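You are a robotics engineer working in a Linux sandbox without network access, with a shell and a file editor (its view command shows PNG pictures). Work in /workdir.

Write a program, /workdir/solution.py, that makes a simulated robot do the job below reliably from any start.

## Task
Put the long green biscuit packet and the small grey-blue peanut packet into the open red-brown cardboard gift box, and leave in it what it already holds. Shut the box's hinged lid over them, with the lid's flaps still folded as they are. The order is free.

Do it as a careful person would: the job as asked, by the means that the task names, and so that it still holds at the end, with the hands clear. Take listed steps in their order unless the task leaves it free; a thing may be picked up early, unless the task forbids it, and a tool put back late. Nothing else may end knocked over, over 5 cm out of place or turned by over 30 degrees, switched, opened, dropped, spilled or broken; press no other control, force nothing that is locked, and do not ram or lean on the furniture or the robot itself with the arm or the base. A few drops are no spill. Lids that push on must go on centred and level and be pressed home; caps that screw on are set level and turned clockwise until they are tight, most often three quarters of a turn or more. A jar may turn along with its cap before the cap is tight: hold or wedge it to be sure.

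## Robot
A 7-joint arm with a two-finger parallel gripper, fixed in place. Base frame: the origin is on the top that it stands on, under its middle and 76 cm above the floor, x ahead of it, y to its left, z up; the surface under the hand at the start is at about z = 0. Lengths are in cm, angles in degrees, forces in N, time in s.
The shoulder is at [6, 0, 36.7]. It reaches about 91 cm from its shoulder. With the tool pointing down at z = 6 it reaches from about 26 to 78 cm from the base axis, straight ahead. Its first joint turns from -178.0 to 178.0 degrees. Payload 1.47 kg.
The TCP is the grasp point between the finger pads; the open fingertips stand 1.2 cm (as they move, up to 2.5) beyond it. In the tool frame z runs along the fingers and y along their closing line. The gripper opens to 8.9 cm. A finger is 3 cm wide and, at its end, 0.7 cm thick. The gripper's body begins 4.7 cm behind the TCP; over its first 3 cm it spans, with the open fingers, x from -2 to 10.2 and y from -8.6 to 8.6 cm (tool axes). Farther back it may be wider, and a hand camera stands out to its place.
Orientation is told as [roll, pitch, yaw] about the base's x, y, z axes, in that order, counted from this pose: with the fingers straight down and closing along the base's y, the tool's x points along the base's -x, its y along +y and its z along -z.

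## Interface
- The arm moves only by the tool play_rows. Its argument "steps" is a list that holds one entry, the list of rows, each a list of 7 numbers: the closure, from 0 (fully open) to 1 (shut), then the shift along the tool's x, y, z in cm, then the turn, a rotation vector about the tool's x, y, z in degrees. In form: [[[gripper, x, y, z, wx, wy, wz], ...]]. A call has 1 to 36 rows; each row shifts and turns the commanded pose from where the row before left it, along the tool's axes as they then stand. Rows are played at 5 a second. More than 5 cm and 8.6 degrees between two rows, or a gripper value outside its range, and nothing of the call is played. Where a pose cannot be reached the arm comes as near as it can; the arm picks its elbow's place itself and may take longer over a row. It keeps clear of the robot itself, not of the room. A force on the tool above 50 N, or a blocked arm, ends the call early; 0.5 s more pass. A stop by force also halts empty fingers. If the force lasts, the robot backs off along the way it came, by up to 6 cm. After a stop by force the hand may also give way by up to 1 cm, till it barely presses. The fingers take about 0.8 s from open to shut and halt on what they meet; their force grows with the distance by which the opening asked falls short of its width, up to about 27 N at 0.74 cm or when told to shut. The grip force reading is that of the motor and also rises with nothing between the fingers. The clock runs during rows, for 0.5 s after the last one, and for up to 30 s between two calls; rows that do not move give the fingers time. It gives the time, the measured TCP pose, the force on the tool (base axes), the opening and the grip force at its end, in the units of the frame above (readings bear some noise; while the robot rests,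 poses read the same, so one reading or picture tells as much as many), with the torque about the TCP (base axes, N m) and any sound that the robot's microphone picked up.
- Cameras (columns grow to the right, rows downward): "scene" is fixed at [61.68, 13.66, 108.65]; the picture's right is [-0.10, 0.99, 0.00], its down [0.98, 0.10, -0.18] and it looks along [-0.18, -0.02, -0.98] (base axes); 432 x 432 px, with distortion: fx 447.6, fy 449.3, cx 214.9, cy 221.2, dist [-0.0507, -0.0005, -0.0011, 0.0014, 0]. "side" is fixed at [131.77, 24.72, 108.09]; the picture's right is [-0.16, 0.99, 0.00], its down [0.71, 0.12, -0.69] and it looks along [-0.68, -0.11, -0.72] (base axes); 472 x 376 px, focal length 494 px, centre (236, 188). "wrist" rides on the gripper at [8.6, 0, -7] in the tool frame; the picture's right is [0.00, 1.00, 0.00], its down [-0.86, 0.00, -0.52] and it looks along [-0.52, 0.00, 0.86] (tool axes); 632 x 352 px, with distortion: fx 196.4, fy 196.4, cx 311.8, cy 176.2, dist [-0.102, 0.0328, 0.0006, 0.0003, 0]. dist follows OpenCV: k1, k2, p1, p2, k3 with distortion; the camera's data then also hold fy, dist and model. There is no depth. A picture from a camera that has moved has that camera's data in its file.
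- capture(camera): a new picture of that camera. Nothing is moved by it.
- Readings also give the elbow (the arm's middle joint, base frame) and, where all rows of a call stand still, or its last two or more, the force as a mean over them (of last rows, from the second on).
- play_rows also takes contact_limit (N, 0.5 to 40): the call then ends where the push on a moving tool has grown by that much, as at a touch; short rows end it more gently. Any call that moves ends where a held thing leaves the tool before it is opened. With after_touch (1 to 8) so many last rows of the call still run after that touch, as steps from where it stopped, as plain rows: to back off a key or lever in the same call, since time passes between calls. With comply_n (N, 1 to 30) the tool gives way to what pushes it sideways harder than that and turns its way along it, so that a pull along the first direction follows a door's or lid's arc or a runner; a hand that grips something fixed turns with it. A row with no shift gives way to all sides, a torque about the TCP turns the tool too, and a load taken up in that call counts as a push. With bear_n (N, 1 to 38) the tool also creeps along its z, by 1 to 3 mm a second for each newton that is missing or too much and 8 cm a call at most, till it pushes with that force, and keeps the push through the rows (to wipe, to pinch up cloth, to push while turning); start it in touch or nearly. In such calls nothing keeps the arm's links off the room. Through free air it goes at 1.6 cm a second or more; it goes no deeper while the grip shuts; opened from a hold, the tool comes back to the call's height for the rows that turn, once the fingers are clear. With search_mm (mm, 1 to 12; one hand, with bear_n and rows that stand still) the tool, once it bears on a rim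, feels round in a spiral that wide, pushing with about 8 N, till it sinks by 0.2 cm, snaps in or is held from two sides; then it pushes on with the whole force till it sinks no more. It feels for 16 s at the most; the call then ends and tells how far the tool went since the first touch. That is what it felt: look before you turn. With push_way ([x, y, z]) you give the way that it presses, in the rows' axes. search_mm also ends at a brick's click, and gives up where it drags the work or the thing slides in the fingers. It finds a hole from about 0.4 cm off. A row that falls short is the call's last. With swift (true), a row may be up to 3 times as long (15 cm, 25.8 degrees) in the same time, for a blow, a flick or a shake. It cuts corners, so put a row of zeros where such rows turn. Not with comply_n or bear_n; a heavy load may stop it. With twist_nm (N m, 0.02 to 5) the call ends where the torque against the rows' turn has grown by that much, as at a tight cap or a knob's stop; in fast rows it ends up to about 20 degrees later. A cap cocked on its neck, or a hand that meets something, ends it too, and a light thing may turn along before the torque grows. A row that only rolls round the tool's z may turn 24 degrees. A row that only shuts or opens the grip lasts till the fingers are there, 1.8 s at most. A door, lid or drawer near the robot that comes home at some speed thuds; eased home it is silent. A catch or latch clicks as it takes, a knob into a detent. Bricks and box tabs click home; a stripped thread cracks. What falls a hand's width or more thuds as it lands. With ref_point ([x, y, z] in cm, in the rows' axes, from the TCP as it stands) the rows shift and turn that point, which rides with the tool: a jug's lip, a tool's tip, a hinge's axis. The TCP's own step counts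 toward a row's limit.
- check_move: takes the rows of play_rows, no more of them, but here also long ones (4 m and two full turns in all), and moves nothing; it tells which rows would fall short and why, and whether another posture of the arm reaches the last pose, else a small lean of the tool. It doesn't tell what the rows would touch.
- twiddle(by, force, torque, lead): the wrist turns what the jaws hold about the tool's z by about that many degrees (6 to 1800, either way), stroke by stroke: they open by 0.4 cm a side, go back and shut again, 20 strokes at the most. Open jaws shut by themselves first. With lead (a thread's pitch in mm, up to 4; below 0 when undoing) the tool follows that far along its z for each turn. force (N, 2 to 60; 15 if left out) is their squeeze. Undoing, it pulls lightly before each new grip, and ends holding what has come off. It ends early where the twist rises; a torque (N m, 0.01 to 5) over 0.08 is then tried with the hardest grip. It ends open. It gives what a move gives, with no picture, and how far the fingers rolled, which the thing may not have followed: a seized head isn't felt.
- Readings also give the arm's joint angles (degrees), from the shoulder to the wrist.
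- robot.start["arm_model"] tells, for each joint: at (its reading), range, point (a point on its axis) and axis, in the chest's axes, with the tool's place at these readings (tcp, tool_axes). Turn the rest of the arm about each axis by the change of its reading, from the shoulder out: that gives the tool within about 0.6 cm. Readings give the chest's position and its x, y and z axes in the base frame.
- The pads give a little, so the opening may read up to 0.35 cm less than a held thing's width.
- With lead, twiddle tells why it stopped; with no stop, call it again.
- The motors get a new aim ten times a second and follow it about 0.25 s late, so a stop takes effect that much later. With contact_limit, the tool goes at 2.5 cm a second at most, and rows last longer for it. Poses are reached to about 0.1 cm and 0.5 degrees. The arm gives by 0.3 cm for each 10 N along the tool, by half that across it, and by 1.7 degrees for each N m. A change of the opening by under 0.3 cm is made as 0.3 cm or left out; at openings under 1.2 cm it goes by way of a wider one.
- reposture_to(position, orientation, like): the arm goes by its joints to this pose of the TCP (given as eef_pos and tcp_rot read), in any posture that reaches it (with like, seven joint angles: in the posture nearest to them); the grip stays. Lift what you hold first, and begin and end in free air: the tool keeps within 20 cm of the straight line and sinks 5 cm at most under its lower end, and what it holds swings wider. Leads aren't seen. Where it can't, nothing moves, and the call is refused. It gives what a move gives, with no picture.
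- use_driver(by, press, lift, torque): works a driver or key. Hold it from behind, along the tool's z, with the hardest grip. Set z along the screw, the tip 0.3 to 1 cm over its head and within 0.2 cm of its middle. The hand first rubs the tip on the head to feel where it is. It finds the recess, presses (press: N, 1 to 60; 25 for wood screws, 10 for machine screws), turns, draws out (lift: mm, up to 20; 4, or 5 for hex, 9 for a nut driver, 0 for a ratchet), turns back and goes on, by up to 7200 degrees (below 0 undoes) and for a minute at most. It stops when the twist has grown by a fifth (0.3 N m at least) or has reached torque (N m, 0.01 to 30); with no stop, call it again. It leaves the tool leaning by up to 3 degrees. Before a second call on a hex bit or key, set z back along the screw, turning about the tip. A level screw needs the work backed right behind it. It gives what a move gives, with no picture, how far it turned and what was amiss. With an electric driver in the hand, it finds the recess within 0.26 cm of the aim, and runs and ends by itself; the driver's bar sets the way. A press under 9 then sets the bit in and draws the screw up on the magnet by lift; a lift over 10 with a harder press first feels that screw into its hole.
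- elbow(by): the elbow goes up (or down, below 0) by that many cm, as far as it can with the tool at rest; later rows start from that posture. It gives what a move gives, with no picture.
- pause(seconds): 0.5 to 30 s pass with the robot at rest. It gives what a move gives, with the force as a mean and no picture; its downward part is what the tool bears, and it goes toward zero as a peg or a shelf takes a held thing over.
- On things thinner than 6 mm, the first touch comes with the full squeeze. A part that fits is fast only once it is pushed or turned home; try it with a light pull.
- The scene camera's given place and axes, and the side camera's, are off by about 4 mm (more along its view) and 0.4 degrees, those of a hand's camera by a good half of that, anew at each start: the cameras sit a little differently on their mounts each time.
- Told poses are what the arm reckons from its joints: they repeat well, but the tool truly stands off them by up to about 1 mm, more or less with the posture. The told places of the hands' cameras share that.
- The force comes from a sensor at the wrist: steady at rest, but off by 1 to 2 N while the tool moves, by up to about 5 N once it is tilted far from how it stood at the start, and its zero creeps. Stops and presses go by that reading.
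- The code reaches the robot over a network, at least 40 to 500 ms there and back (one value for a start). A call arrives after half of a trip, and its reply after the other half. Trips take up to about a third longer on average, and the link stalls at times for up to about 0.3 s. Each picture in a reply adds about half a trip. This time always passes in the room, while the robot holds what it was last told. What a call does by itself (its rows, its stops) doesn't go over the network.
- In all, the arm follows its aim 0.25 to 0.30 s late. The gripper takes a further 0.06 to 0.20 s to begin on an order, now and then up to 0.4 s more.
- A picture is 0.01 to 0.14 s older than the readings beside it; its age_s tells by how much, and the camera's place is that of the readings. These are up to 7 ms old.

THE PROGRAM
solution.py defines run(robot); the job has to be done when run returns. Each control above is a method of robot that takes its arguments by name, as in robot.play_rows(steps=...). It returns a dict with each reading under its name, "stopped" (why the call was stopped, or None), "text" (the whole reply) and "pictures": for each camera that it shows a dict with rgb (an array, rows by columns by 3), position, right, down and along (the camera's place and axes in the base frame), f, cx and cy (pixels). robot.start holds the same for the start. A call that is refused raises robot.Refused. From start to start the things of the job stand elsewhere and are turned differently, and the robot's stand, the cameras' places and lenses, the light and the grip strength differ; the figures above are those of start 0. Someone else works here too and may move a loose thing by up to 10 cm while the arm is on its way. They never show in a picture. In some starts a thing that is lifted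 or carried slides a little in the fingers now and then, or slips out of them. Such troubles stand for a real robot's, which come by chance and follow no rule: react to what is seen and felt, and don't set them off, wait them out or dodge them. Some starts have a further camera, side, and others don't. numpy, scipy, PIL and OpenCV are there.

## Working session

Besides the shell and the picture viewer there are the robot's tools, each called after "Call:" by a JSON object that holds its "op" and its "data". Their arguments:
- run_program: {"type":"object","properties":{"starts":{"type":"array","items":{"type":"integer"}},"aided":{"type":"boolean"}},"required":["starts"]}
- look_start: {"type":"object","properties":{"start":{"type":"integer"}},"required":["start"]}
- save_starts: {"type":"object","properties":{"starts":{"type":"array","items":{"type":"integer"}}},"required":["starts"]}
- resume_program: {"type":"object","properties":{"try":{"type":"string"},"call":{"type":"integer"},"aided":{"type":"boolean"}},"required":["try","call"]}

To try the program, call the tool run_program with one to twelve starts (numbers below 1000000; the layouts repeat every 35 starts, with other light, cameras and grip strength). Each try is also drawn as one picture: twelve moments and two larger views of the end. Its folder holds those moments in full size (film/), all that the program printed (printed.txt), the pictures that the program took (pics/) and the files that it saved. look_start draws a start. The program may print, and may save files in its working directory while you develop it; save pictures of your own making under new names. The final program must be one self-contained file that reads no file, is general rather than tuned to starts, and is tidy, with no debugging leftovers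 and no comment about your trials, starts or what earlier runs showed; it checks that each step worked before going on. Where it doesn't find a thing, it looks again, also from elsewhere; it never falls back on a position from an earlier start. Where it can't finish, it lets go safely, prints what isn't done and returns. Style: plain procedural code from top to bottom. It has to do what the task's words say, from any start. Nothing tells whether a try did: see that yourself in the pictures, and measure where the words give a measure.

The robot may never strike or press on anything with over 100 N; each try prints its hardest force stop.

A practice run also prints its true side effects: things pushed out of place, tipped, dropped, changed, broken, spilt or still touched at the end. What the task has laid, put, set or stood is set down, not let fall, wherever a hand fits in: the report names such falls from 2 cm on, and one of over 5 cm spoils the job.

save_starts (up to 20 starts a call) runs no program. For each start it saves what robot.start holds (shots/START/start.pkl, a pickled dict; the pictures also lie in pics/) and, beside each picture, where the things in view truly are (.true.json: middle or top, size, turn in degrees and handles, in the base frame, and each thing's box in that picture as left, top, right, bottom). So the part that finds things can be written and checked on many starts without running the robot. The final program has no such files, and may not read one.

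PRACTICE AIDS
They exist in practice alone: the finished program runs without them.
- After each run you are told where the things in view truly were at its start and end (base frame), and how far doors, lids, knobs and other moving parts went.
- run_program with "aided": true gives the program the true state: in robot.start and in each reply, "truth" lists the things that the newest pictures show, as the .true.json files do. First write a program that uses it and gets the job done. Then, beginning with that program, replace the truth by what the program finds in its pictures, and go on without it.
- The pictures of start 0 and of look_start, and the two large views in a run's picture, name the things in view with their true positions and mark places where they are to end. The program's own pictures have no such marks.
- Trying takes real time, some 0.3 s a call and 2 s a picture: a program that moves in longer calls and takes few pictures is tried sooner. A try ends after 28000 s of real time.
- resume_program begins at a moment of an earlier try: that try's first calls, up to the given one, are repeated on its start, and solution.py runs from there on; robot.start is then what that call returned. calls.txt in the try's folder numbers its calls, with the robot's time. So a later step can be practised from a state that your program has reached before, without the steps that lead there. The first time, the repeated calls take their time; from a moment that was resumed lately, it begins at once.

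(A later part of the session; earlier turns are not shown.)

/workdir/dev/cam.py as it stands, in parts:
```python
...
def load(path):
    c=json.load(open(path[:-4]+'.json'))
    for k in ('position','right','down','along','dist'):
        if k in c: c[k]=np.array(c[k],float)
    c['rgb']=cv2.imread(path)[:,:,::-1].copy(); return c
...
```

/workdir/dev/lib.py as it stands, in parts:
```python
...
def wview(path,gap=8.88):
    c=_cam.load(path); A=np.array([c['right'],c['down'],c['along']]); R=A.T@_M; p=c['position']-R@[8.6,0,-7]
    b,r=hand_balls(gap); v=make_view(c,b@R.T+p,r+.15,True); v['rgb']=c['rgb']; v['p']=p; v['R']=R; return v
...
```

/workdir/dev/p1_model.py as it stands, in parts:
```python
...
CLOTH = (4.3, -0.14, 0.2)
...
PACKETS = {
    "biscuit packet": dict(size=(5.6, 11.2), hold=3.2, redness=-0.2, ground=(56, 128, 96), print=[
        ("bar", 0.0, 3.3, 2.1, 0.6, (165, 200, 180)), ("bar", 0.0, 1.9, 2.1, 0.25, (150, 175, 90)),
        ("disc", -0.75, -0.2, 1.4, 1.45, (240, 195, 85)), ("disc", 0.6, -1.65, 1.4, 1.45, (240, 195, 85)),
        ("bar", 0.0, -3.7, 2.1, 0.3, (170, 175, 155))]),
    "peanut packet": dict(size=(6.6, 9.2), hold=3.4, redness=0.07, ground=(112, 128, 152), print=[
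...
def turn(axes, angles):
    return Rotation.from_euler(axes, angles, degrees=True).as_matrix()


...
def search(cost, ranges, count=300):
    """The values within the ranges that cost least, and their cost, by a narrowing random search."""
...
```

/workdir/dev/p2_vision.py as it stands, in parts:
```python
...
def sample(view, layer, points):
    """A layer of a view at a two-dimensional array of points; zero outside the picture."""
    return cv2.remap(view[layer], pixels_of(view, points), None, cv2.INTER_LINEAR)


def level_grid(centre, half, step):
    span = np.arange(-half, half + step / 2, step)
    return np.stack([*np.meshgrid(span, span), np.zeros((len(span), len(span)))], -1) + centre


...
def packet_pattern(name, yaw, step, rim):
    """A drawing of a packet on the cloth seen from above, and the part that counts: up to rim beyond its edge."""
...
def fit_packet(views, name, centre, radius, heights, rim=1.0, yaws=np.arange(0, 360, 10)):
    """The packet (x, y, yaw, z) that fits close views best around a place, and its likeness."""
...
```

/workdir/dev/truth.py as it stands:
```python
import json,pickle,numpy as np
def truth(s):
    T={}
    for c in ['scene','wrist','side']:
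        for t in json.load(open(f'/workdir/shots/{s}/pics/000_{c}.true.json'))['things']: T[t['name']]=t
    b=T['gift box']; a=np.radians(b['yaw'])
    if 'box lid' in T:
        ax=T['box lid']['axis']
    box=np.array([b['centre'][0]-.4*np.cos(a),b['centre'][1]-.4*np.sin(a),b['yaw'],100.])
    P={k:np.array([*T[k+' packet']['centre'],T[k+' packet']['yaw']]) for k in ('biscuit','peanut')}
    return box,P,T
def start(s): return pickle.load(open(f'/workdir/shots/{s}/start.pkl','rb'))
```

View /workdir/runs/029_start253/film.png

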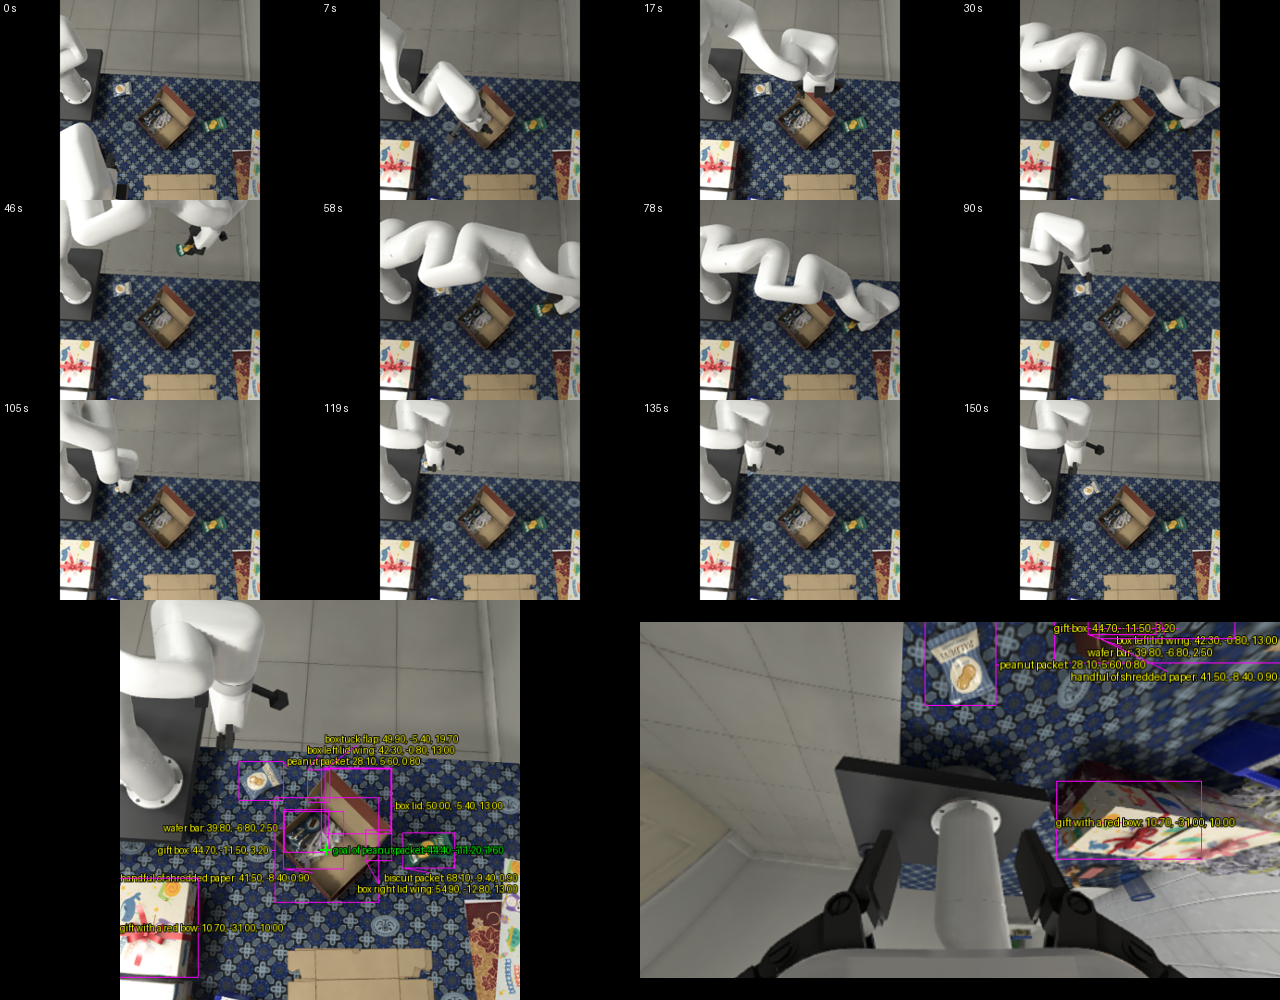

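View /workdir/runs/031_start295/film.png

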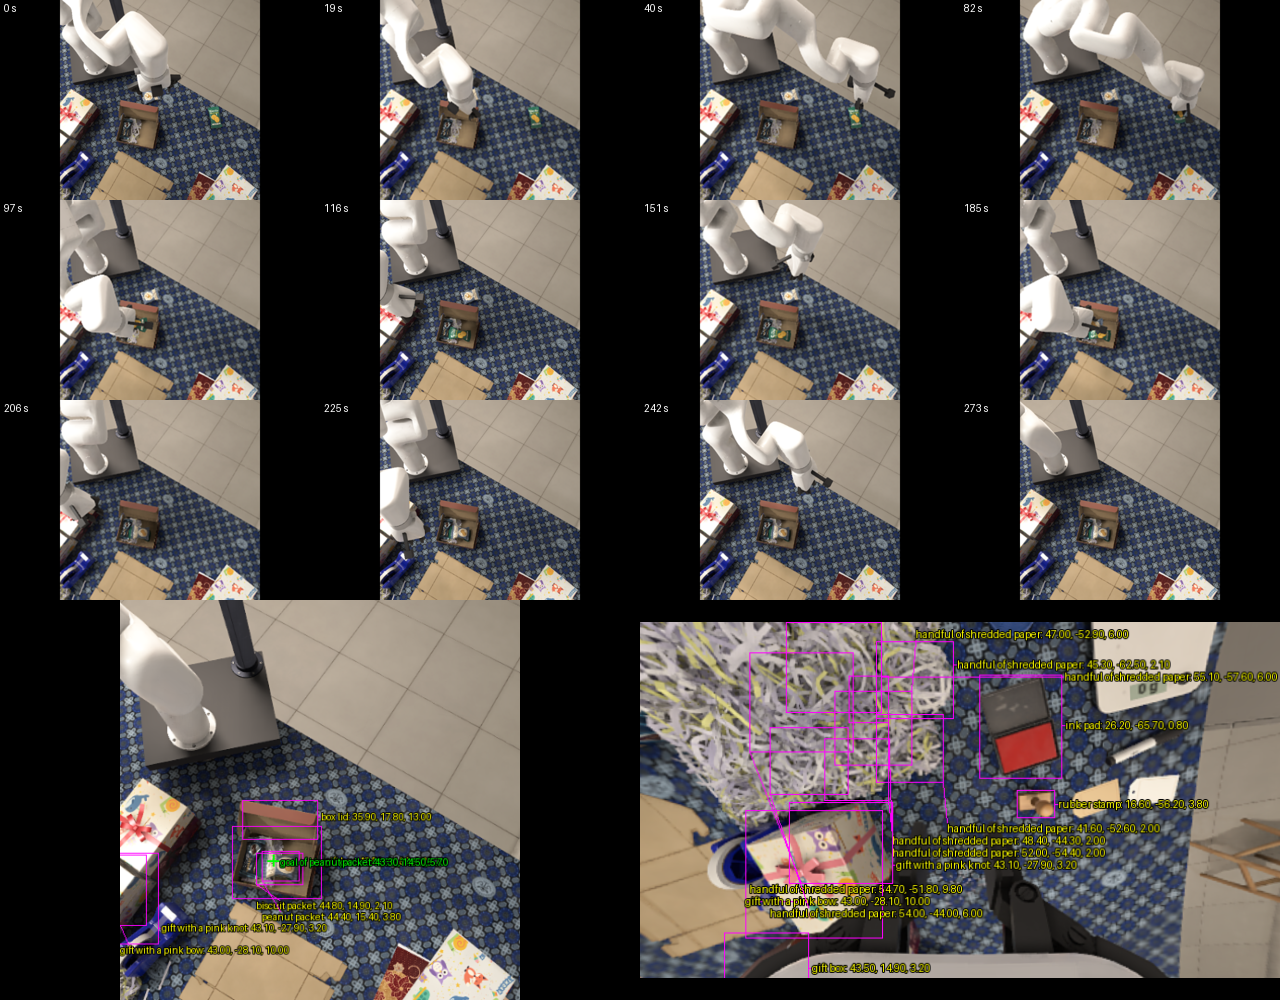

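```bash
cd /workdir/runs/031_start295; cat calls.txt | cut -c1-200; ls pics | grep png | tr '\n' ' '; cat ../../dev/pics.py; cat ../../dev/mont.py
```

```text
1 0.1 s capture
2 0.6 s capture
3 1.1 s capture
4 11.2 s reposture_to
5 11.3 s capture
6 12.9 s play_rows
7 13.1 s capture
8 18.6 s reposture_to
9 18.8 s capture
10 20.3 s play_rows
11 20.5 s capture
12 31.2 s capture
13 31.6 s capture
14 32.1 s capture
15 39.6 s reposture_to
16 39.8 s capture
17 41.3 s play_rows
18 41.5 s capture
19 69.4 s reposture_to
20 71.5 s play_rows
21 71.7 s capture
22 76.4 s play_rows
23 79.6 s play_rows
24 79.8 s capture
25 82.1 s play_rows
26 82.3 s capture
27 85.3 s play_rows
28 90.9 s check_move
29 96.7 s play_rows
30 96.9 s capture
31 97.4 s capture
32 101.3 s play_rows
33 101.5 s capture
34 105.6 s play_rows
35 107.4 s play_rows
36 110.6 s play_rows
37 112.8 s play_rows
38 114.6 s reposture_to
39 114.8 s capture
40 116.1 s capture
41 116.5 s capture
42 116.9 s capture
43 123.9 s reposture_to
44 124.1 s capture
45 125.6 s play_rows
46 125.8 s capture
47 151.4 s reposture_to
48 151.6 s capture
49 154.0 s play_rows
50 154.2 s capture
51 159.1 s play_rows
52 162.8 s play_rows
53 163.0 s capture
54 165.3 s play_rows
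55 165.6 s capture
56 168.6 s play_rows
57 174.9 s check_move
58 182.8 s play_rows
59 184.6 s play_rows
60 184.8 s capture
61 185.2 s capture
62 189.1 s play_rows
63 189.3 s capture
64 193.6 s play_rows
65 195.3 s play_rows
66 198.3 s play_rows
67 200.4 s play_rows
68 202.9 s reposture_to
69 203.1 s capture
70 206.4 s reposture_to
71 206.6 s capture
72 207.8 s capture
73 208.2 s capture
74 208.5 s capture
75 213.6 s reposture_to
76 213.8 s capture
77 215.3 s play_rows
78 215.6 s capture
79 218.9 s reposture_to
80 219.1 s capture
81 220.6 s play_rows
82 220.8 s capture
83 224.4 s reposture_to
84 224.6 s capture
85 225.0 s capture
86 225.4 s capture
87 229.9 s reposture_to
88 230.1 s capture
89 231.6 s play_rows
90 231.8 s capture
91 235.1 s reposture_to
92 235.3 s capture
93 236.8 s play_rows
94 237.1 s capture
95 241.4 s reposture_to
96 241.7 s capture
97 242.1 s capture
98 242.5 s capture
99 247.3 s reposture_to
100 247.5 s capture
101 249.1 s play_rows
102 249.3 s capture
103 252.4 s reposture_to
104 252.6 s capture
105 254.1 s play_rows
106 254.3 s capture
107 259.2 s reposture_to
108 259.4 s capture
109 259.7 s capture
110 260.2 s capture
111 264.9 s reposture_to
112 265.1 s capture
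113 266.5 s play_rows
114 266.7 s capture
115 271.0 s reposture_to
116 271.2 s capture
117 272.8 s play_rows
118 273.0 s capture
000_scene.png 000_side.png 000_wrist.png 001_scene.png 002_wrist.png 003_side.png 006_wrist.png 008_wrist.png 011_wrist.png 013_wrist.png 014_scene.png 015_wrist.png 016_side.png 019_wrist.png 021_wrist.png 025_wrist.png 029_wrist.png 032_wrist.png 038_wrist.png 039_wrist.png 041_wrist.png 049_wrist.png 050_scene.png 051_wrist.png 052_side.png 055_wrist.png 057_wrist.png 060_wrist.png 062_wrist.png 066_wrist.png 068_wrist.png 075_wrist.png 076_wrist.png 078_wrist.png 085_wrist.png 088_wrist.png 089_scene.png 090_wrist.png 091_side.png 093_wrist.png 095_wrist.png 098_wrist.png 100_wrist.png 102_scene.png 103_wrist.png 104_side.png 106_wrist.png 108_wrist.png 110_wrist.png 113_wrist.png 115_scene.png 116_wrist.png 117_side.png 119_wrist.png 121_wrist.png 123_wrist.png 125_wrist.png 128_scene.png 129_wrist.png 130_side.png 132_wrist.png 134_wrist.png 136_wrist.png 138_wrist.png import sys,glob
# pics.py run crop(0/1) n... : files of the captures with these numbers (#n in the log)
F=[f for f in sorted(glob.glob(f'/workdir/runs/{sys.argv[1]}/pics/*.png')) if '/000_' not in f]
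for n in sys.argv[3:]: print(F[int(n)]+('@170,20,460,320' if sys.argv[2]=='1' else ''),end=' ')
import sys,cv2,numpy as np
# mont.py out cols scale files...
out,cols,sc=sys.argv[1],int(sys.argv[2]),float(sys.argv[3])
ims=[]
for f in sys.argv[4:]:
    crop=None
    if '@' in f: f,c=f.split('@'); crop=list(map(int,c.split(',')))
    i=cv2.imread(f)
    if crop: i=i[crop[1]:crop[3],crop[0]:crop[2]]
    i=cv2.resize(i,None,fx=sc,fy=sc,interpolation=cv2.INTER_CUBIC if sc>1 else cv2.INTER_AREA)
    p=f.split('/')
    cv2.putText(i,(p[-3][-12:]+' ' if len(p)>2 else '')+p[-1][:-4],(3,14),0,.45,(0,255,255),1); ims.append(i)
H=max(i.shape[0] for i in ims);W=max(i.shape[1] for i in ims)
ims=[cv2.copyMakeBorder(i,0,H-i.shape[0],0,W-i.shape[1],0) for i in ims]
while len(ims)%cols: ims.append(ims[0]*0)
cv2.imwrite(out,np.vstack([np.hstack(ims[k:k+cols]) for k in range(0,len(ims),cols)]))
```

```bash
cd /workdir/runs/031_start295/pics; python3 ../../../dev/mont.py /tmp/m.png 2 1.3 049_wrist.png 078_wrist.png 085_wrist.png 088_wrist.png; cat 085_wrist.json; cat 088_wrist.json
```

```text
{"position": [36.8, 6.49, 38.35], "right": [0.9626, -0.2384, 0.1289], "down": [-0.2401, -0.9707, -0.0023], "along": [0.1257, -0.0288, -0.9916], "f": 196.4, "cx": 311.8, "cy": 176.2, "fy": 196.4, "dist": [-0.102, 0.0328, 0.0006, 0.0003, 0], "model": "radial", "age_s": 0.028}{"position": [43.57, -0.2, 37.57], "right": [0.3628, -0.8849, -0.2924], "down": [-0.9088, -0.4052, 0.0988], "along": [-0.2059, 0.2299, -0.9512], "f": 196.4, "cx": 311.8, "cy": 176.2, "fy": 196.4, "dist": [-0.102, 0.0328, 0.0006, 0.0003, 0], "model": "radial", "age_s": 0.014}
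```

View /tmp/m.png

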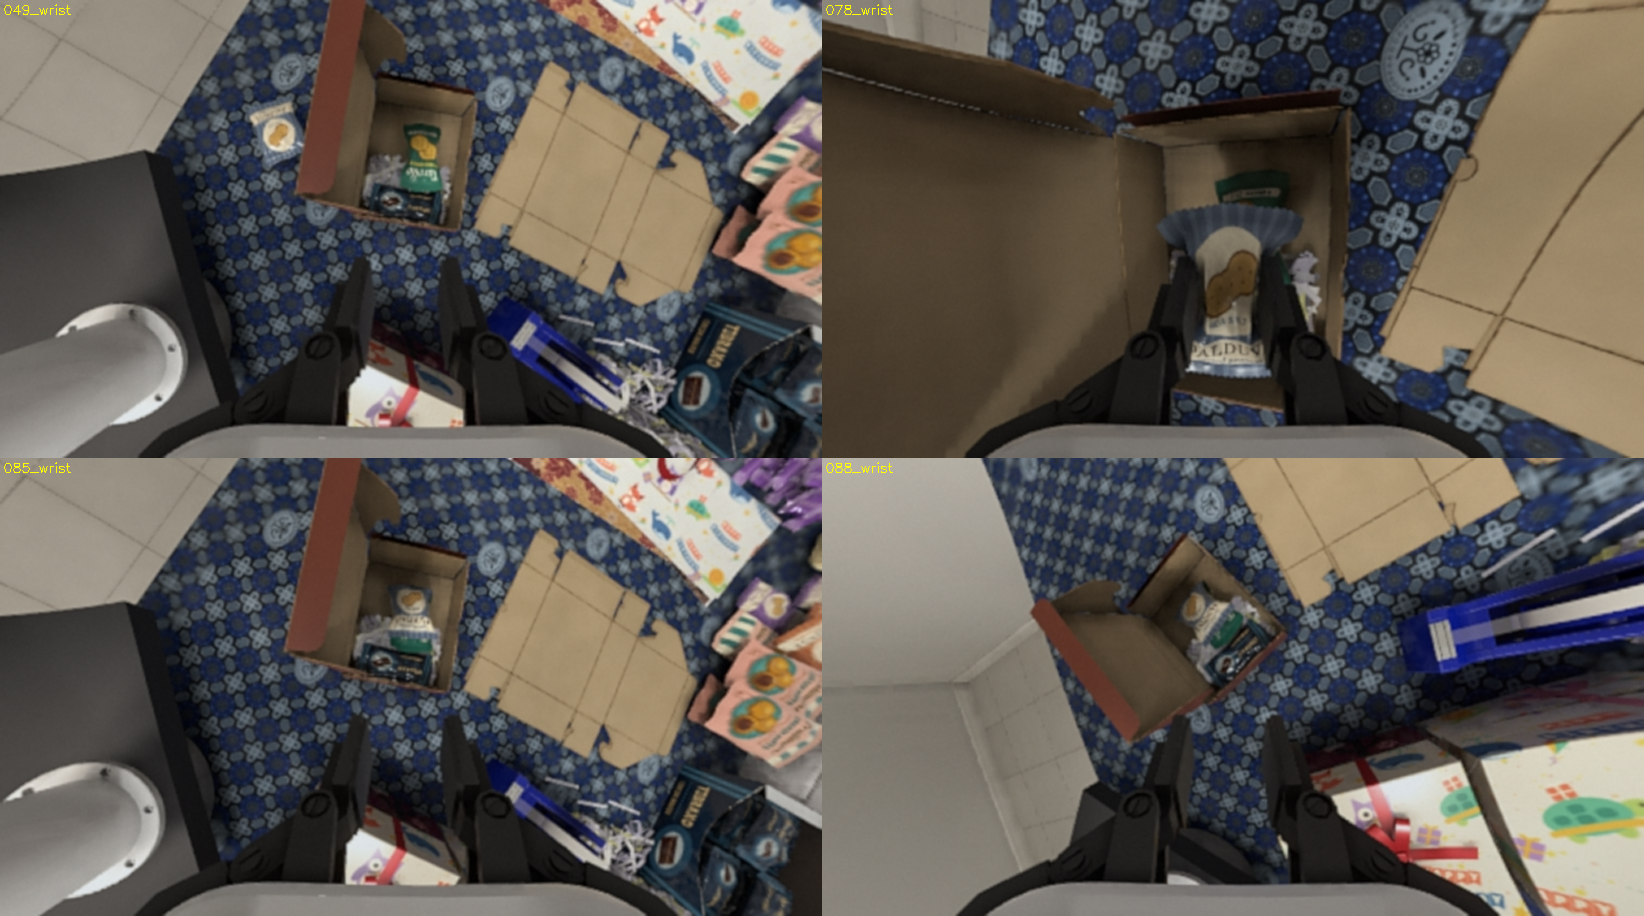

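```bash
cd /workdir/dev; cat lib.py; cat debug.py; cat lg.sh; ls
```

```text
import sys,os
_d=os.path.dirname(os.path.abspath(__file__))
for _f in sorted(os.listdir(_d)):
    if _f[0]=='p' and _f[1].isdigit(): exec(compile(open(_d+'/'+_f).read(),_f,'exec'))
from truth import *
def start_views(d,cams=('scene','side','wrist')):
    arm=arm_chain(d); c,r=hand_balls(d['finger_gap']); R=turn('xyz',d['tcp_rot'])@TOOL_DOWN
    c=c@R.T+d['eef_pos']; l,lr=link_balls(arm,np.array([d['joint angles']]))
    return [make_view(d['pictures'][k],np.vstack([c,l[0]]),np.r_[r+.15,lr],k=='wrist') for k in cams]
import cam as _cam
_M=np.array([[0,1,0],[-.8561,0,-.5168],[-.5168,0,.8561]])
def wview(path,gap=8.88):
    c=_cam.load(path); A=np.array([c['right'],c['down'],c['along']]); R=A.T@_M; p=c['position']-R@[8.6,0,-7]
    b,r=hand_balls(gap); v=make_view(c,b@R.T+p,r+.15,True); v['rgb']=c['rgb']; v['p']=p; v['R']=R; return v
def draw_box(v,box):
    im=np.clip(np.exp(v['colour'][...,:1]+np.stack([v['colour'][...,2],0*v['colour'][...,2],v['colour'][...,1]],-1))*(.5+.5*v['valid'][...,None]),0,255).astype('u1')
    im=cv2.resize(im,None,fx=2,fy=2,interpolation=cv2.INTER_CUBIC)
    for P in box_panels(box[3]):
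        cv2.polylines(im,[np.int32((pixels_of(v,from_frame(box,P))*2+.5)*16)],True,(0,255,255),1,cv2.LINE_AA,4)
    return im
np.set_printoptions(precision=2,suppress=True,linewidth=200)
def pic(run,n):
    import glob
    return [f for f in sorted(glob.glob(f'/workdir/runs/{run}/pics/*.png')) if '/000_' not in f][n]
def card_img(v): return np.uint8(np.dstack([0.25*v['cloth'],v['card'][...,1],v['card'][...,0]])*200+40*v['valid'][...,None]).clip(0,255)


# ---- dev only
import time as _time
_T0 = _time.process_time()
np.set_printoptions(precision=2, suppress=True, linewidth=200)
_clock = [0]
_count = itertools.count()
_LOG = open("log.txt", "w")
def _say(*a):
    print(*a, file=_LOG, flush=True)
def _fmt(x):
    if isinstance(x, dict): return "{}"
    if isinstance(x, np.ndarray): return str(x.round(2)).replace("\n", "") if x.size <= 12 and x.shape != (3, 3) else f"<{len(x)}>"
    if isinstance(x, (list, tuple)): return "(" + " ".join(_fmt(y) for y in x[:4]) + ")"
    if isinstance(x, (float, np.floating)): return f"{x:.2f}"
    return "" if callable(x) else str(x)
def _trace(name):
    f = globals()[name]
    def g(*a, **k):
        t = _time.process_time(); r = f(*a, **k)
        _say(f"{name} {_fmt([x for x in a if not isinstance(x, (dict, list))])} -> {_fmt(r)} [{_time.process_time() - t:.1f}]")
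        return r
    globals()[name] = g
for _n in "find_boxes find_packets fit_packet fit_lid fit_open_box mount_error plan_transfer plan_drag plan_place adjust_place plan_lid in_reach box_moved right_colour packet_in_box inspect_box lay_in_box lies_at".split(): _trace(_n)
_fit_box = fit_box
def fit_box(views, box, steps=None):
    if steps: return _fit_box(views, box, steps)
    r = _fit_box(views, box); a, t = card_agreement(card_sights(views, box, .35), box[None]); _say("fit_box", len(views), _fmt(r), f"before {a[0]:.0f}/{t[0]:.0f} after {r[1] * max(t[0], 120):.0f}"); return r
_box_moved = box_moved
def box_moved(job):
    global look
    _look = look; keep = []
    def look(*a, **k):
        keep.append(_look(*a, **k)); return keep[-1]
    r = _box_moved(job); look = _look
    for v in keep: np.savez_compressed(f"boxcheck_{int(_clock[0])}.npz", card=(v["card"] * 255).astype("u1"), lens=v["lens"], eye=v["eye"], axes=v["axes"], box=job["box"], held=job["held"] is not None)
    return r
_reposture = reposture
def reposture(job, pose):
    r = _reposture(job, pose)
    if not r: print("reposture refused", _clock[0], _fmt(pose[0]))
    return r
_follow = follow_held
def follow_held(a, b, held):
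    h, q = _follow(a, b, held); _say("held", _fmt(h[7] - held[7]), f"swing {(h[9] - h[5] - held[9] + held[5])[2]:.1f} q {q:.2f}"); return h, q
_still = still_held
def still_held(job, *most):
    r = _still(job, *most)
    if not r: print("not held", _clock[0])
    return r
_locate_box = locate_box
def locate_box(job):
    if job["box"] is not None: print("box again", _clock[0])
    return _locate_box(job)
_drag = drag_clear
def drag_clear(job, name, packet, view, awkward):
    _say("awkward", _fmt(awkward)); r = _drag(job, name, packet, view, awkward); print("drag", name, job["reply"]["time_s"], r); return r
_arrived = arrived
def arrived(job, reply, pose):
    ok = _arrived(job, reply, pose); _clock[0] = reply["time_s"]
    _say("   ", reply["time_s"], "at", reply["eef_pos"], reply["tcp_rot"], "gap", reply["finger_gap"], "F", reply["wrist_force"], "J", [round(j) for j in reply["joint angles"]], "" if ok else f"FAILED {_fmt(pose[0])} {reply['stopped']}")
    if not ok and not (job["gap"] == 0 and len(job["packed"]) == 2): print("failed move", reply["time_s"], str(reply["stopped"])[:70])
    return ok
_update_room = update_room
def update_room(job):
    _update_room(job); np.save("things.npy", job["things"].astype("f2"))
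_run = run
def run(robot):
    capture = robot.capture; last = [None]; _seen = {}; _names = [n for n in ("",)]
    def traced(camera):
        reply = capture(camera=camera)
        for t in reply.get("truth", []):
            c = t.get("centre") or t.get("middle")
            if c and "packet" not in t["name"] and "box " not in t["name"] and _names.count(t["name"]) < 2:
                if t["name"] in _seen and np.linalg.norm(np.subtract(c, _seen[t["name"]])) > 1.0: print("MOVED", t["name"], _seen[t["name"]], c, _clock[0])
                _seen[t["name"]] = c
        o = [f"{t['name'][:4]} {t['centre']} {t.get('yaw')} t{t.get('tilt')} {t.get('foot_top_z')}" for t in reply.get("truth", []) if t["name"] in ("biscuit packet", "peanut packet", "gift box")][:3]
        _say("  pic", camera, "#%d" % next(_count), *([] if o == last[0] else o)); last[0] = o
        return reply
    robot.capture = traced
    _run(robot); print("cpu", round(_time.process_time() - _T0))
#!/bin/sh
# brief log of a try
awk '/ at \[/ && !/FAILED/ {t=$1; next} /^  pic/ {p=$3; next} {print t, p, $0}' /workdir/runs/$1/log.txt | sed 's/ packet//g; s/  */ /g; s/\[ /[/g; s/ \]/]/g; s/ \[[0-9.]*\]$//' | cut -c1-${2:-150}
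base.py
build.sh
cam.py
debug.py
e1.py
e2.py
e3.py
e4.py
ed.py
exp_creep.py
exp_shake.py
kin.py
lg.sh
lib.py
mkheld.py
mktrouble.py
mont.py
p1_model.py
p2_vision.py
p3_plan.py
p4_job.py
pics.py
t1.py
t10.py
t11.py
t12.py
t13.py
t14.py
t15.py
t16.py
t17.py
t18.py
t19.py
t2.py
t20.py
t21.py
t22.py
t23.py
t24.py
t3.py
t4.py
t5.py
t6.py
t7.py
t8.py
t9.py
tr.py
trouble.py
truth.py
x_creep.py
x_grasp.py
```

```bash
cd /workdir/runs; cat > /tmp/collect.py <<'E'
import glob,re,pickle,os
out=[]
for f in sorted(glob.glob('/workdir/runs/*/log.txt')):
    run=f.split('/')[-2]
    if run<'018': continue
    L=open(f).read().split('\n'); pic=None; box=None
    F=[x for x in sorted(glob.glob(f'/workdir/runs/{run}/pics/*.png')) if '/000_' not in x]
    for i,l in enumerate(L):
        m=re.match(r'\s+pic wrist #(\d+)',l)
        if m: pic=int(m.group(1))
        if l.startswith('fit_packet') and '-0.70' in l:
            out.append((run,pic,F[pic] if pic<len(F) else None,l))
for o in out[:4]: print(o)
print(len(out))
pickle.dump(out,open('/tmp/inbox.pkl','wb'))
import numpy as np
for nm in ('biscuit','peanut'):
    v=sorted((float(re.search(r'\] (-?[0-9.]+)\)',o[3].split('->')[1]).group(1)),o[0]) for o in out if nm in o[3])
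    print(nm,len(v),v[:14],np.median([a for a,b in v]))
E
python3 /tmp/collect.py
```

```text
('018_start108', 19, '/workdir/runs/018_start108/pics/051_wrist.png', 'fit_packet (biscuit packet [ 38.   -71.45 326.75 100.  ] 6.00 -0.70) -> ([ 39.6  -73.45  58.     2.3 ] 0.74) [0.8]')
('018_start108', 45, '/workdir/runs/018_start108/pics/130_wrist.png', 'fit_packet (peanut packet [ 38.   -71.45 326.75 100.  ] 6.00 -0.70) -> ([ 38.95 -72.5   44.     3.3 ] 0.87) [0.8]')
('018_start126', 45, '/workdir/runs/018_start126/pics/119_wrist.png', 'fit_packet (biscuit packet [ 58.62  35.97  32.4  100.  ] 6.00 -0.70) -> ([ 61.82  37.72 212.     2.3 ] 0.81) [1.1]')
('018_start126', 57, '/workdir/runs/018_start126/pics/150_wrist.png', 'fit_packet (peanut packet [ 58.62  35.97  32.4  100.  ] 6.00 -0.70) -> ([ 60.77  38.12 220.     3.3 ] 0.89) [1.2]')
155
biscuit 80 [(0.23, '022_start175'), (0.23, '022_start181'), (0.23, '022_start181'), (0.25, '022_start175'), (0.66, '020_start152'), (0.67, '022_start187'), (0.67, '023_start233'), (0.69, '030_start239'), (0.7, '018_start134'), (0.7, '019_start148'), (0.7, '019_start151'), (0.7, '021_start170'), (0.71, '020_start158'), (0.71, '021_start165')] 0.75
peanut 75 [(0.4, '022_start180'), (0.44, '022_start183'), (0.45, '022_start183'), (0.46, '022_start180'), (0.6, '023_start236'), (0.65, '020_start155'), (0.67, '019_start149'), (0.7, '023_start233'), (0.71, '022_start177'), (0.73, '021_start170'), (0.73, '022_start177'), (0.75, '022_start177'), (0.78, '019_start148'), (0.78, '019_start151')] 0.87
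```

```bash
cd /workdir/dev; cat > t25.py <<'E'
from lib import *
box=np.array([43.5,14.9,66.,100.]); box[:2]+=turn('z',66)[:2,:2]@[-.4,0]
ims=[]
for f in ('049','085','088'):
    v=wview(f'/workdir/runs/031_start295/pics/{f}_wrist.png',3.4)
    for nm in PACKETS:
        p,l=fit_packet([v],nm,box,6.0,[1.3,2.3,3.3,4.3],-0.7); print(f,nm,p,round(l,2))
    g=level_grid([box[0],box[1],4.0],10,0.06); c=sample(v,'colour',g)
    ims.append(np.clip(np.exp(c[...,:1]+np.stack([c[...,2],0*c[...,2],c[...,1]],-1)),0,255).astype('u1')[::-1])
c=packet_pattern('peanut packet',p[2],0.06,-0.7); c=c[0]*(0.8+0.2*c[1][...,None]); im=np.clip(np.exp(c[...,:1]+np.stack([c[...,2],0*c[...,2],c[...,1]],-1)),0,255).astype('u1')[::-1]
n=ims[0].shape[0]-im.shape[0]; ims.append(cv2.copyMakeBorder(im,n//2,n-n//2,n//2,n-n//2,0))
cv2.imwrite('/tmp/m.png',np.hstack(ims))
E
python3 t25.py
```

```text
049 biscuit packet [ 45.49  15.33 168.     1.3 ] 0.66
049 peanut packet [46.29 15.88 78.    3.3 ] 0.37
085 biscuit packet [46.94  9.58 90.    4.3 ] 0.28
085 peanut packet [ 45.09  16.68 342.     1.3 ] 0.48
088 biscuit packet [ 48.69  13.63 114.     1.3 ] 0.3
088 peanut packet [ 47.34  13.23 252.     4.3 ] 0.4
```

View /tmp/m.png

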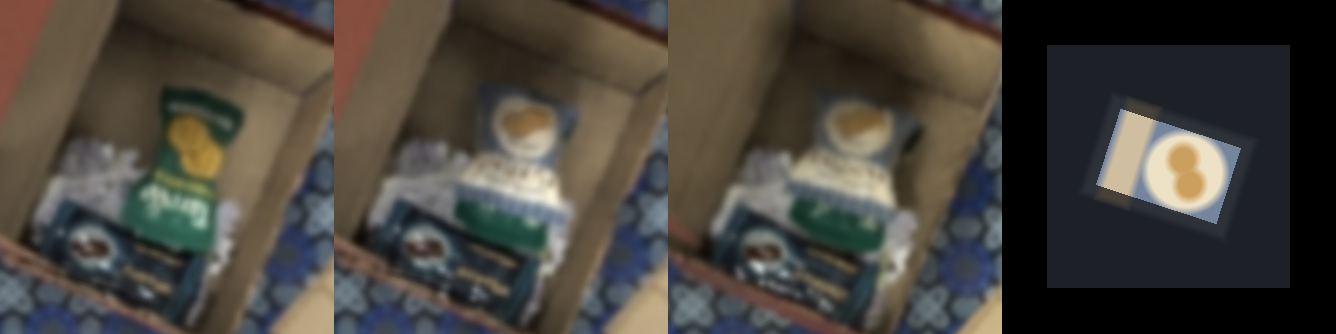

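```bash
cd /workdir/dev; cat > t26.py <<'E'
from lib import *
import pickle,re
D=pickle.load(open('/tmp/inbox.pkl','rb')); S=[]
for run,n,f,l in D:
    if f is None: continue
    nm='biscuit packet' if 'biscuit' in l else 'peanut packet'
    box=np.array(re.search(r'\[(.*?)\]',l).group(1).split(),float)
    q=float(re.search(r'\] (-?[0-9.]+)\)',l.split('->')[1]).group(1))
    S.append((run,f,nm,box,q>0.5))
    if nm[0]=='b' : S.append((run,f,'peanut packet',box,False))
box=np.array([43.5,14.9,66.,100.]); box[:2]+=turn('z',66)[:2,:2]@[-.4,0]
P='/workdir/runs/031_start295/pics/%s_wrist.png'
S+=[('295',P%'049','biscuit packet',box,True),('295',P%'049','peanut packet',box,False),('295',P%'085','peanut packet',box,True),('295',P%'088','peanut packet',box,True)]
out=[]
for run,f,nm,box,y in S:
    v=wview(f,3.4); out.append((run,f,nm,box,y,{k:v[k] for k in ('lens','eye','axes','valid','colour')}))
pickle.dump(out,open('/tmp/inbox_views.pkl','wb')); print(len(out))
E
python3 t26.py; cat > t27.py <<'E'
from lib import *
import pickle,sys
S=pickle.load(open('/tmp/inbox_views.pkl','rb'))
def in_frame(view,p,R): return dict(view,eye=(view['eye']-p)@R,axes=view['axes']@R)
part=int(sys.argv[1]); res=[]
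for k,(run,f,nm,box,y,v) in enumerate(S):
    if k%2!=part: continue
    r=[]
    for slope in (0,15,30):
        w=in_frame(v,np.r_[box[:2],0.],turn('yz',[slope,box[2]]))
        p,l=fit_packet([w],nm,np.zeros(2),6.0,[1.3,2.3,3.3,4.3],-0.7); r.append(l)
    res.append((run,nm,y,r))
pickle.dump(res,open(f'/tmp/res{part}.pkl','wb'))
E
(python3 t27.py 0 & python3 t27.py 1; wait); python3 - <<'E'
import pickle,numpy as np
R=pickle.load(open('/tmp/res0.pkl','rb'))+pickle.load(open('/tmp/res1.pkl','rb'))
for nm in ('biscuit packet','peanut packet'):
  for y in (True,False):
    v=sorted([(round(max(r),2),run[-12:],np.round(r,2).tolist()) for run,n,yy,r in R if n==nm and yy==y],reverse=not y)
    print(nm,y,len(v),v[:7])
E
```

```text
239
biscuit packet True 77 [(np.float32(0.66), '020_start152', [0.6600000262260437, 0.6600000262260437, 0.6600000262260437]), (np.float32(0.68), '022_start187', [0.6800000071525574, 0.6800000071525574, 0.6800000071525574]), (np.float32(0.68), '023_start233', [0.6700000166893005, 0.6700000166893005, 0.6800000071525574]), (np.float32(0.69), '030_start239', [0.6899999976158142, 0.6899999976158142, 0.6899999976158142]), (np.float32(0.7), '019_start148', [0.699999988079071, 0.699999988079071, 0.6899999976158142]), (np.float32(0.7), '019_start151', [0.699999988079071, 0.699999988079071, 0.6800000071525574]), (np.float32(0.7), '020_start158', [0.699999988079071, 0.699999988079071, 0.699999988079071])]
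biscuit packet False 4 [(np.float32(0.26), '022_start175', [0.25999999046325684, 0.25, 0.25]), (np.float32(0.23), '022_start181', [0.23000000417232513, 0.2199999988079071, 0.20999999344348907]), (np.float32(0.23), '022_start181', [0.23000000417232513, 0.2199999988079071, 0.1899999976158142]), (np.float32(0.23), '022_start175', [0.23000000417232513, 0.1899999976158142, 0.20999999344348907])]
peanut packet True 73 [(np.float32(0.53), '295', [0.3499999940395355, 0.46000000834465027, 0.5299999713897705]), (np.float32(0.61), '295', [0.47999998927116394, 0.5899999737739563, 0.6100000143051147]), (np.float32(0.65), '023_start236', [0.6100000143051147, 0.6399999856948853, 0.6499999761581421]), (np.float32(0.66), '019_start149', [0.6600000262260437, 0.6600000262260437, 0.6299999952316284]), (np.float32(0.68), '020_start155', [0.6700000166893005, 0.6800000071525574, 0.6299999952316284]), (np.float32(0.7), '023_start233', [0.699999988079071, 0.6700000166893005, 0.5799999833106995]), (np.float32(0.72), '022_start177', [0.7200000286102295, 0.7200000286102295, 0.7099999785423279])]
peanut packet False 85 [(np.float32(0.53), '022_start176', [0.5299999713897705, 0.44999998807907104, 0.4699999988079071]), (np.float32(0.49), '022_start176', [0.47999998927116394, 0.49000000953674316, 0.49000000953674316]), (np.float32(0.49), '022_start176', [0.46000000834465027, 0.49000000953674316, 0.49000000953674316]), (np.float32(0.48), '022_start177', [0.47999998927116394, 0.47999998927116394, 0.47999998927116394]), (np.float32(0.48), '022_start176', [0.47999998927116394, 0.47999998927116394, 0.47999998927116394]), (np.float32(0.47), '023_start237', [0.4699999988079071, 0.4699999988079071, 0.44999998807907104]), (np.float32(0.47), '021_start172', [0.4699999988079071, 0.46000000834465027, 0.4300000071525574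])]
```

```bash
cd /workdir/dev; cat > t28.py <<'E'
import lib
from lib import *
import pickle,sys
S=pickle.load(open('/tmp/inbox_views.pkl','rb'))
def in_frame(view,p,R): return dict(view,eye=(view['eye']-p)@R,axes=view['axes']@R)
def mk(wb,tw,detrend):
  def packet_likeness(view, name, grid, step, yaws, rim=1.0):
    def summed(image, kernel):
        return cv2.filter2D(image, -1, kernel, borderType=cv2.BORDER_CONSTANT)
    weights, cloth = np.float32([wb, 1.0, 1.0]), np.float32(CLOTH)
    seen = (sample(view, "colour", grid) - cloth) * weights * (sample(view, "valid", grid) > 0.9)[..., None]
    seen = cv2.GaussianBlur(seen, (0, 0), 0.25 / step)
    layers, power, maps = cv2.split(seen), (seen ** 2).sum(-1), []
    for yaw in yaws:
        pattern, part = packet_pattern(name, yaw, step, rim)
        part /= part.sum()
        pattern = (pattern - cloth) * weights
        mean = (pattern * part[..., None]).sum((0, 1))
        pattern -= mean
        means = [summed(layer, part) for layer in layers]
        extra=0
        if detrend:
            y=(level_grid([0, 0, 0], step * np.ceil(7.2 / step), step) @ turn("z", yaw))[...,1].astype('f4'); y/=np.sqrt((y*y*part).sum())
            for k in range(detrend):
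                pattern[...,k]-=y*(pattern[...,k]*y*part).sum(); extra=extra+summed(layers[k],y*part)**2
        shared = sum(summed(layer, pattern[..., k] * part) for k, layer in enumerate(layers))
        spread = summed(power, part) - sum(m * m for m in means) + ((pattern ** 2).sum(-1) * part).sum()-extra
        tint = (means[1] - mean[1]) ** 2 + (means[2] - mean[2]) ** 2
        maps.append(2 * shared / (spread + tw*tint))
    return np.array(maps)
  return packet_likeness
R=pickle.load(open('/tmp/res0.pkl','rb')),pickle.load(open('/tmp/res1.pkl','rb'))
sc=[max(R[k%2][k//2][3]) for k in range(len(S))]
hard=[s for s,q in zip(S,sc) if s[2][0]=='p' and ((s[4] and q<0.8) or (not s[4] and q>0.44))]
for var in eval(sys.argv[1]):
    lib.packet_likeness=mk(*var); res=[]
    for run,f,nm,box,y,v in hard:
        r=[fit_packet([in_frame(v,np.r_[box[:2],0.],turn('yz',[slope,box[2]]))],nm,np.zeros(2),6.0,[1.3,2.8,4.3],-0.7,np.arange(0,360,15))[1] for slope in (0,25)]
        res.append((float(max(r)),y))
    print(var,len(hard),'pos',np.round(sorted(q for q,y in res if y)[:6],2),'neg',np.round(sorted((q for q,y in res if not y),reverse=True)[:6],2),flush=True)
E
(python3 t28.py "[(.4,1,0),(.4,1,1),(.4,3,0),(.4,3,1)]" & python3 t28.py "[(.2,1,0),(.2,3,1),(.7,3,1),(.4,3,3)]"; wait)
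```

```text
(0.2, 1, 0) 29 pos [0.58 0.71 0.73 0.73 0.73 0.76] neg [0.57 0.57 0.57 0.56 0.56 0.55]
(0.4, 1, 0) 29 pos [0.52 0.63 0.66 0.66 0.67 0.7 ] neg [0.53 0.51 0.49 0.48 0.48 0.47]
(0.4, 1, 1) 29 pos [0.61 0.67 0.7  0.73 0.74 0.74] neg [0.53 0.53 0.52 0.52 0.52 0.52]
(0.2, 3, 1) 29 pos [0.5  0.62 0.69 0.7  0.75 0.75] neg [0.55 0.55 0.55 0.54 0.54 0.53]
(0.4, 3, 0) 29 pos [0.44 0.62 0.62 0.64 0.64 0.64] neg [0.47 0.46 0.46 0.46 0.46 0.44]
(0.7, 3, 1) 29 pos [0.53 0.59 0.63 0.65 0.67 0.68] neg [0.46 0.45 0.44 0.44 0.44 0.44]
(0.4, 3, 1) 29 pos [0.51 0.63 0.65 0.67 0.72 0.72] neg [0.5  0.5  0.5  0.5  0.49 0.48]
(0.4, 3, 3) 29 pos [0.53 0.63 0.65 0.67 0.73 0.73] neg [0.51 0.51 0.51 0.51 0.5  0.49]
```

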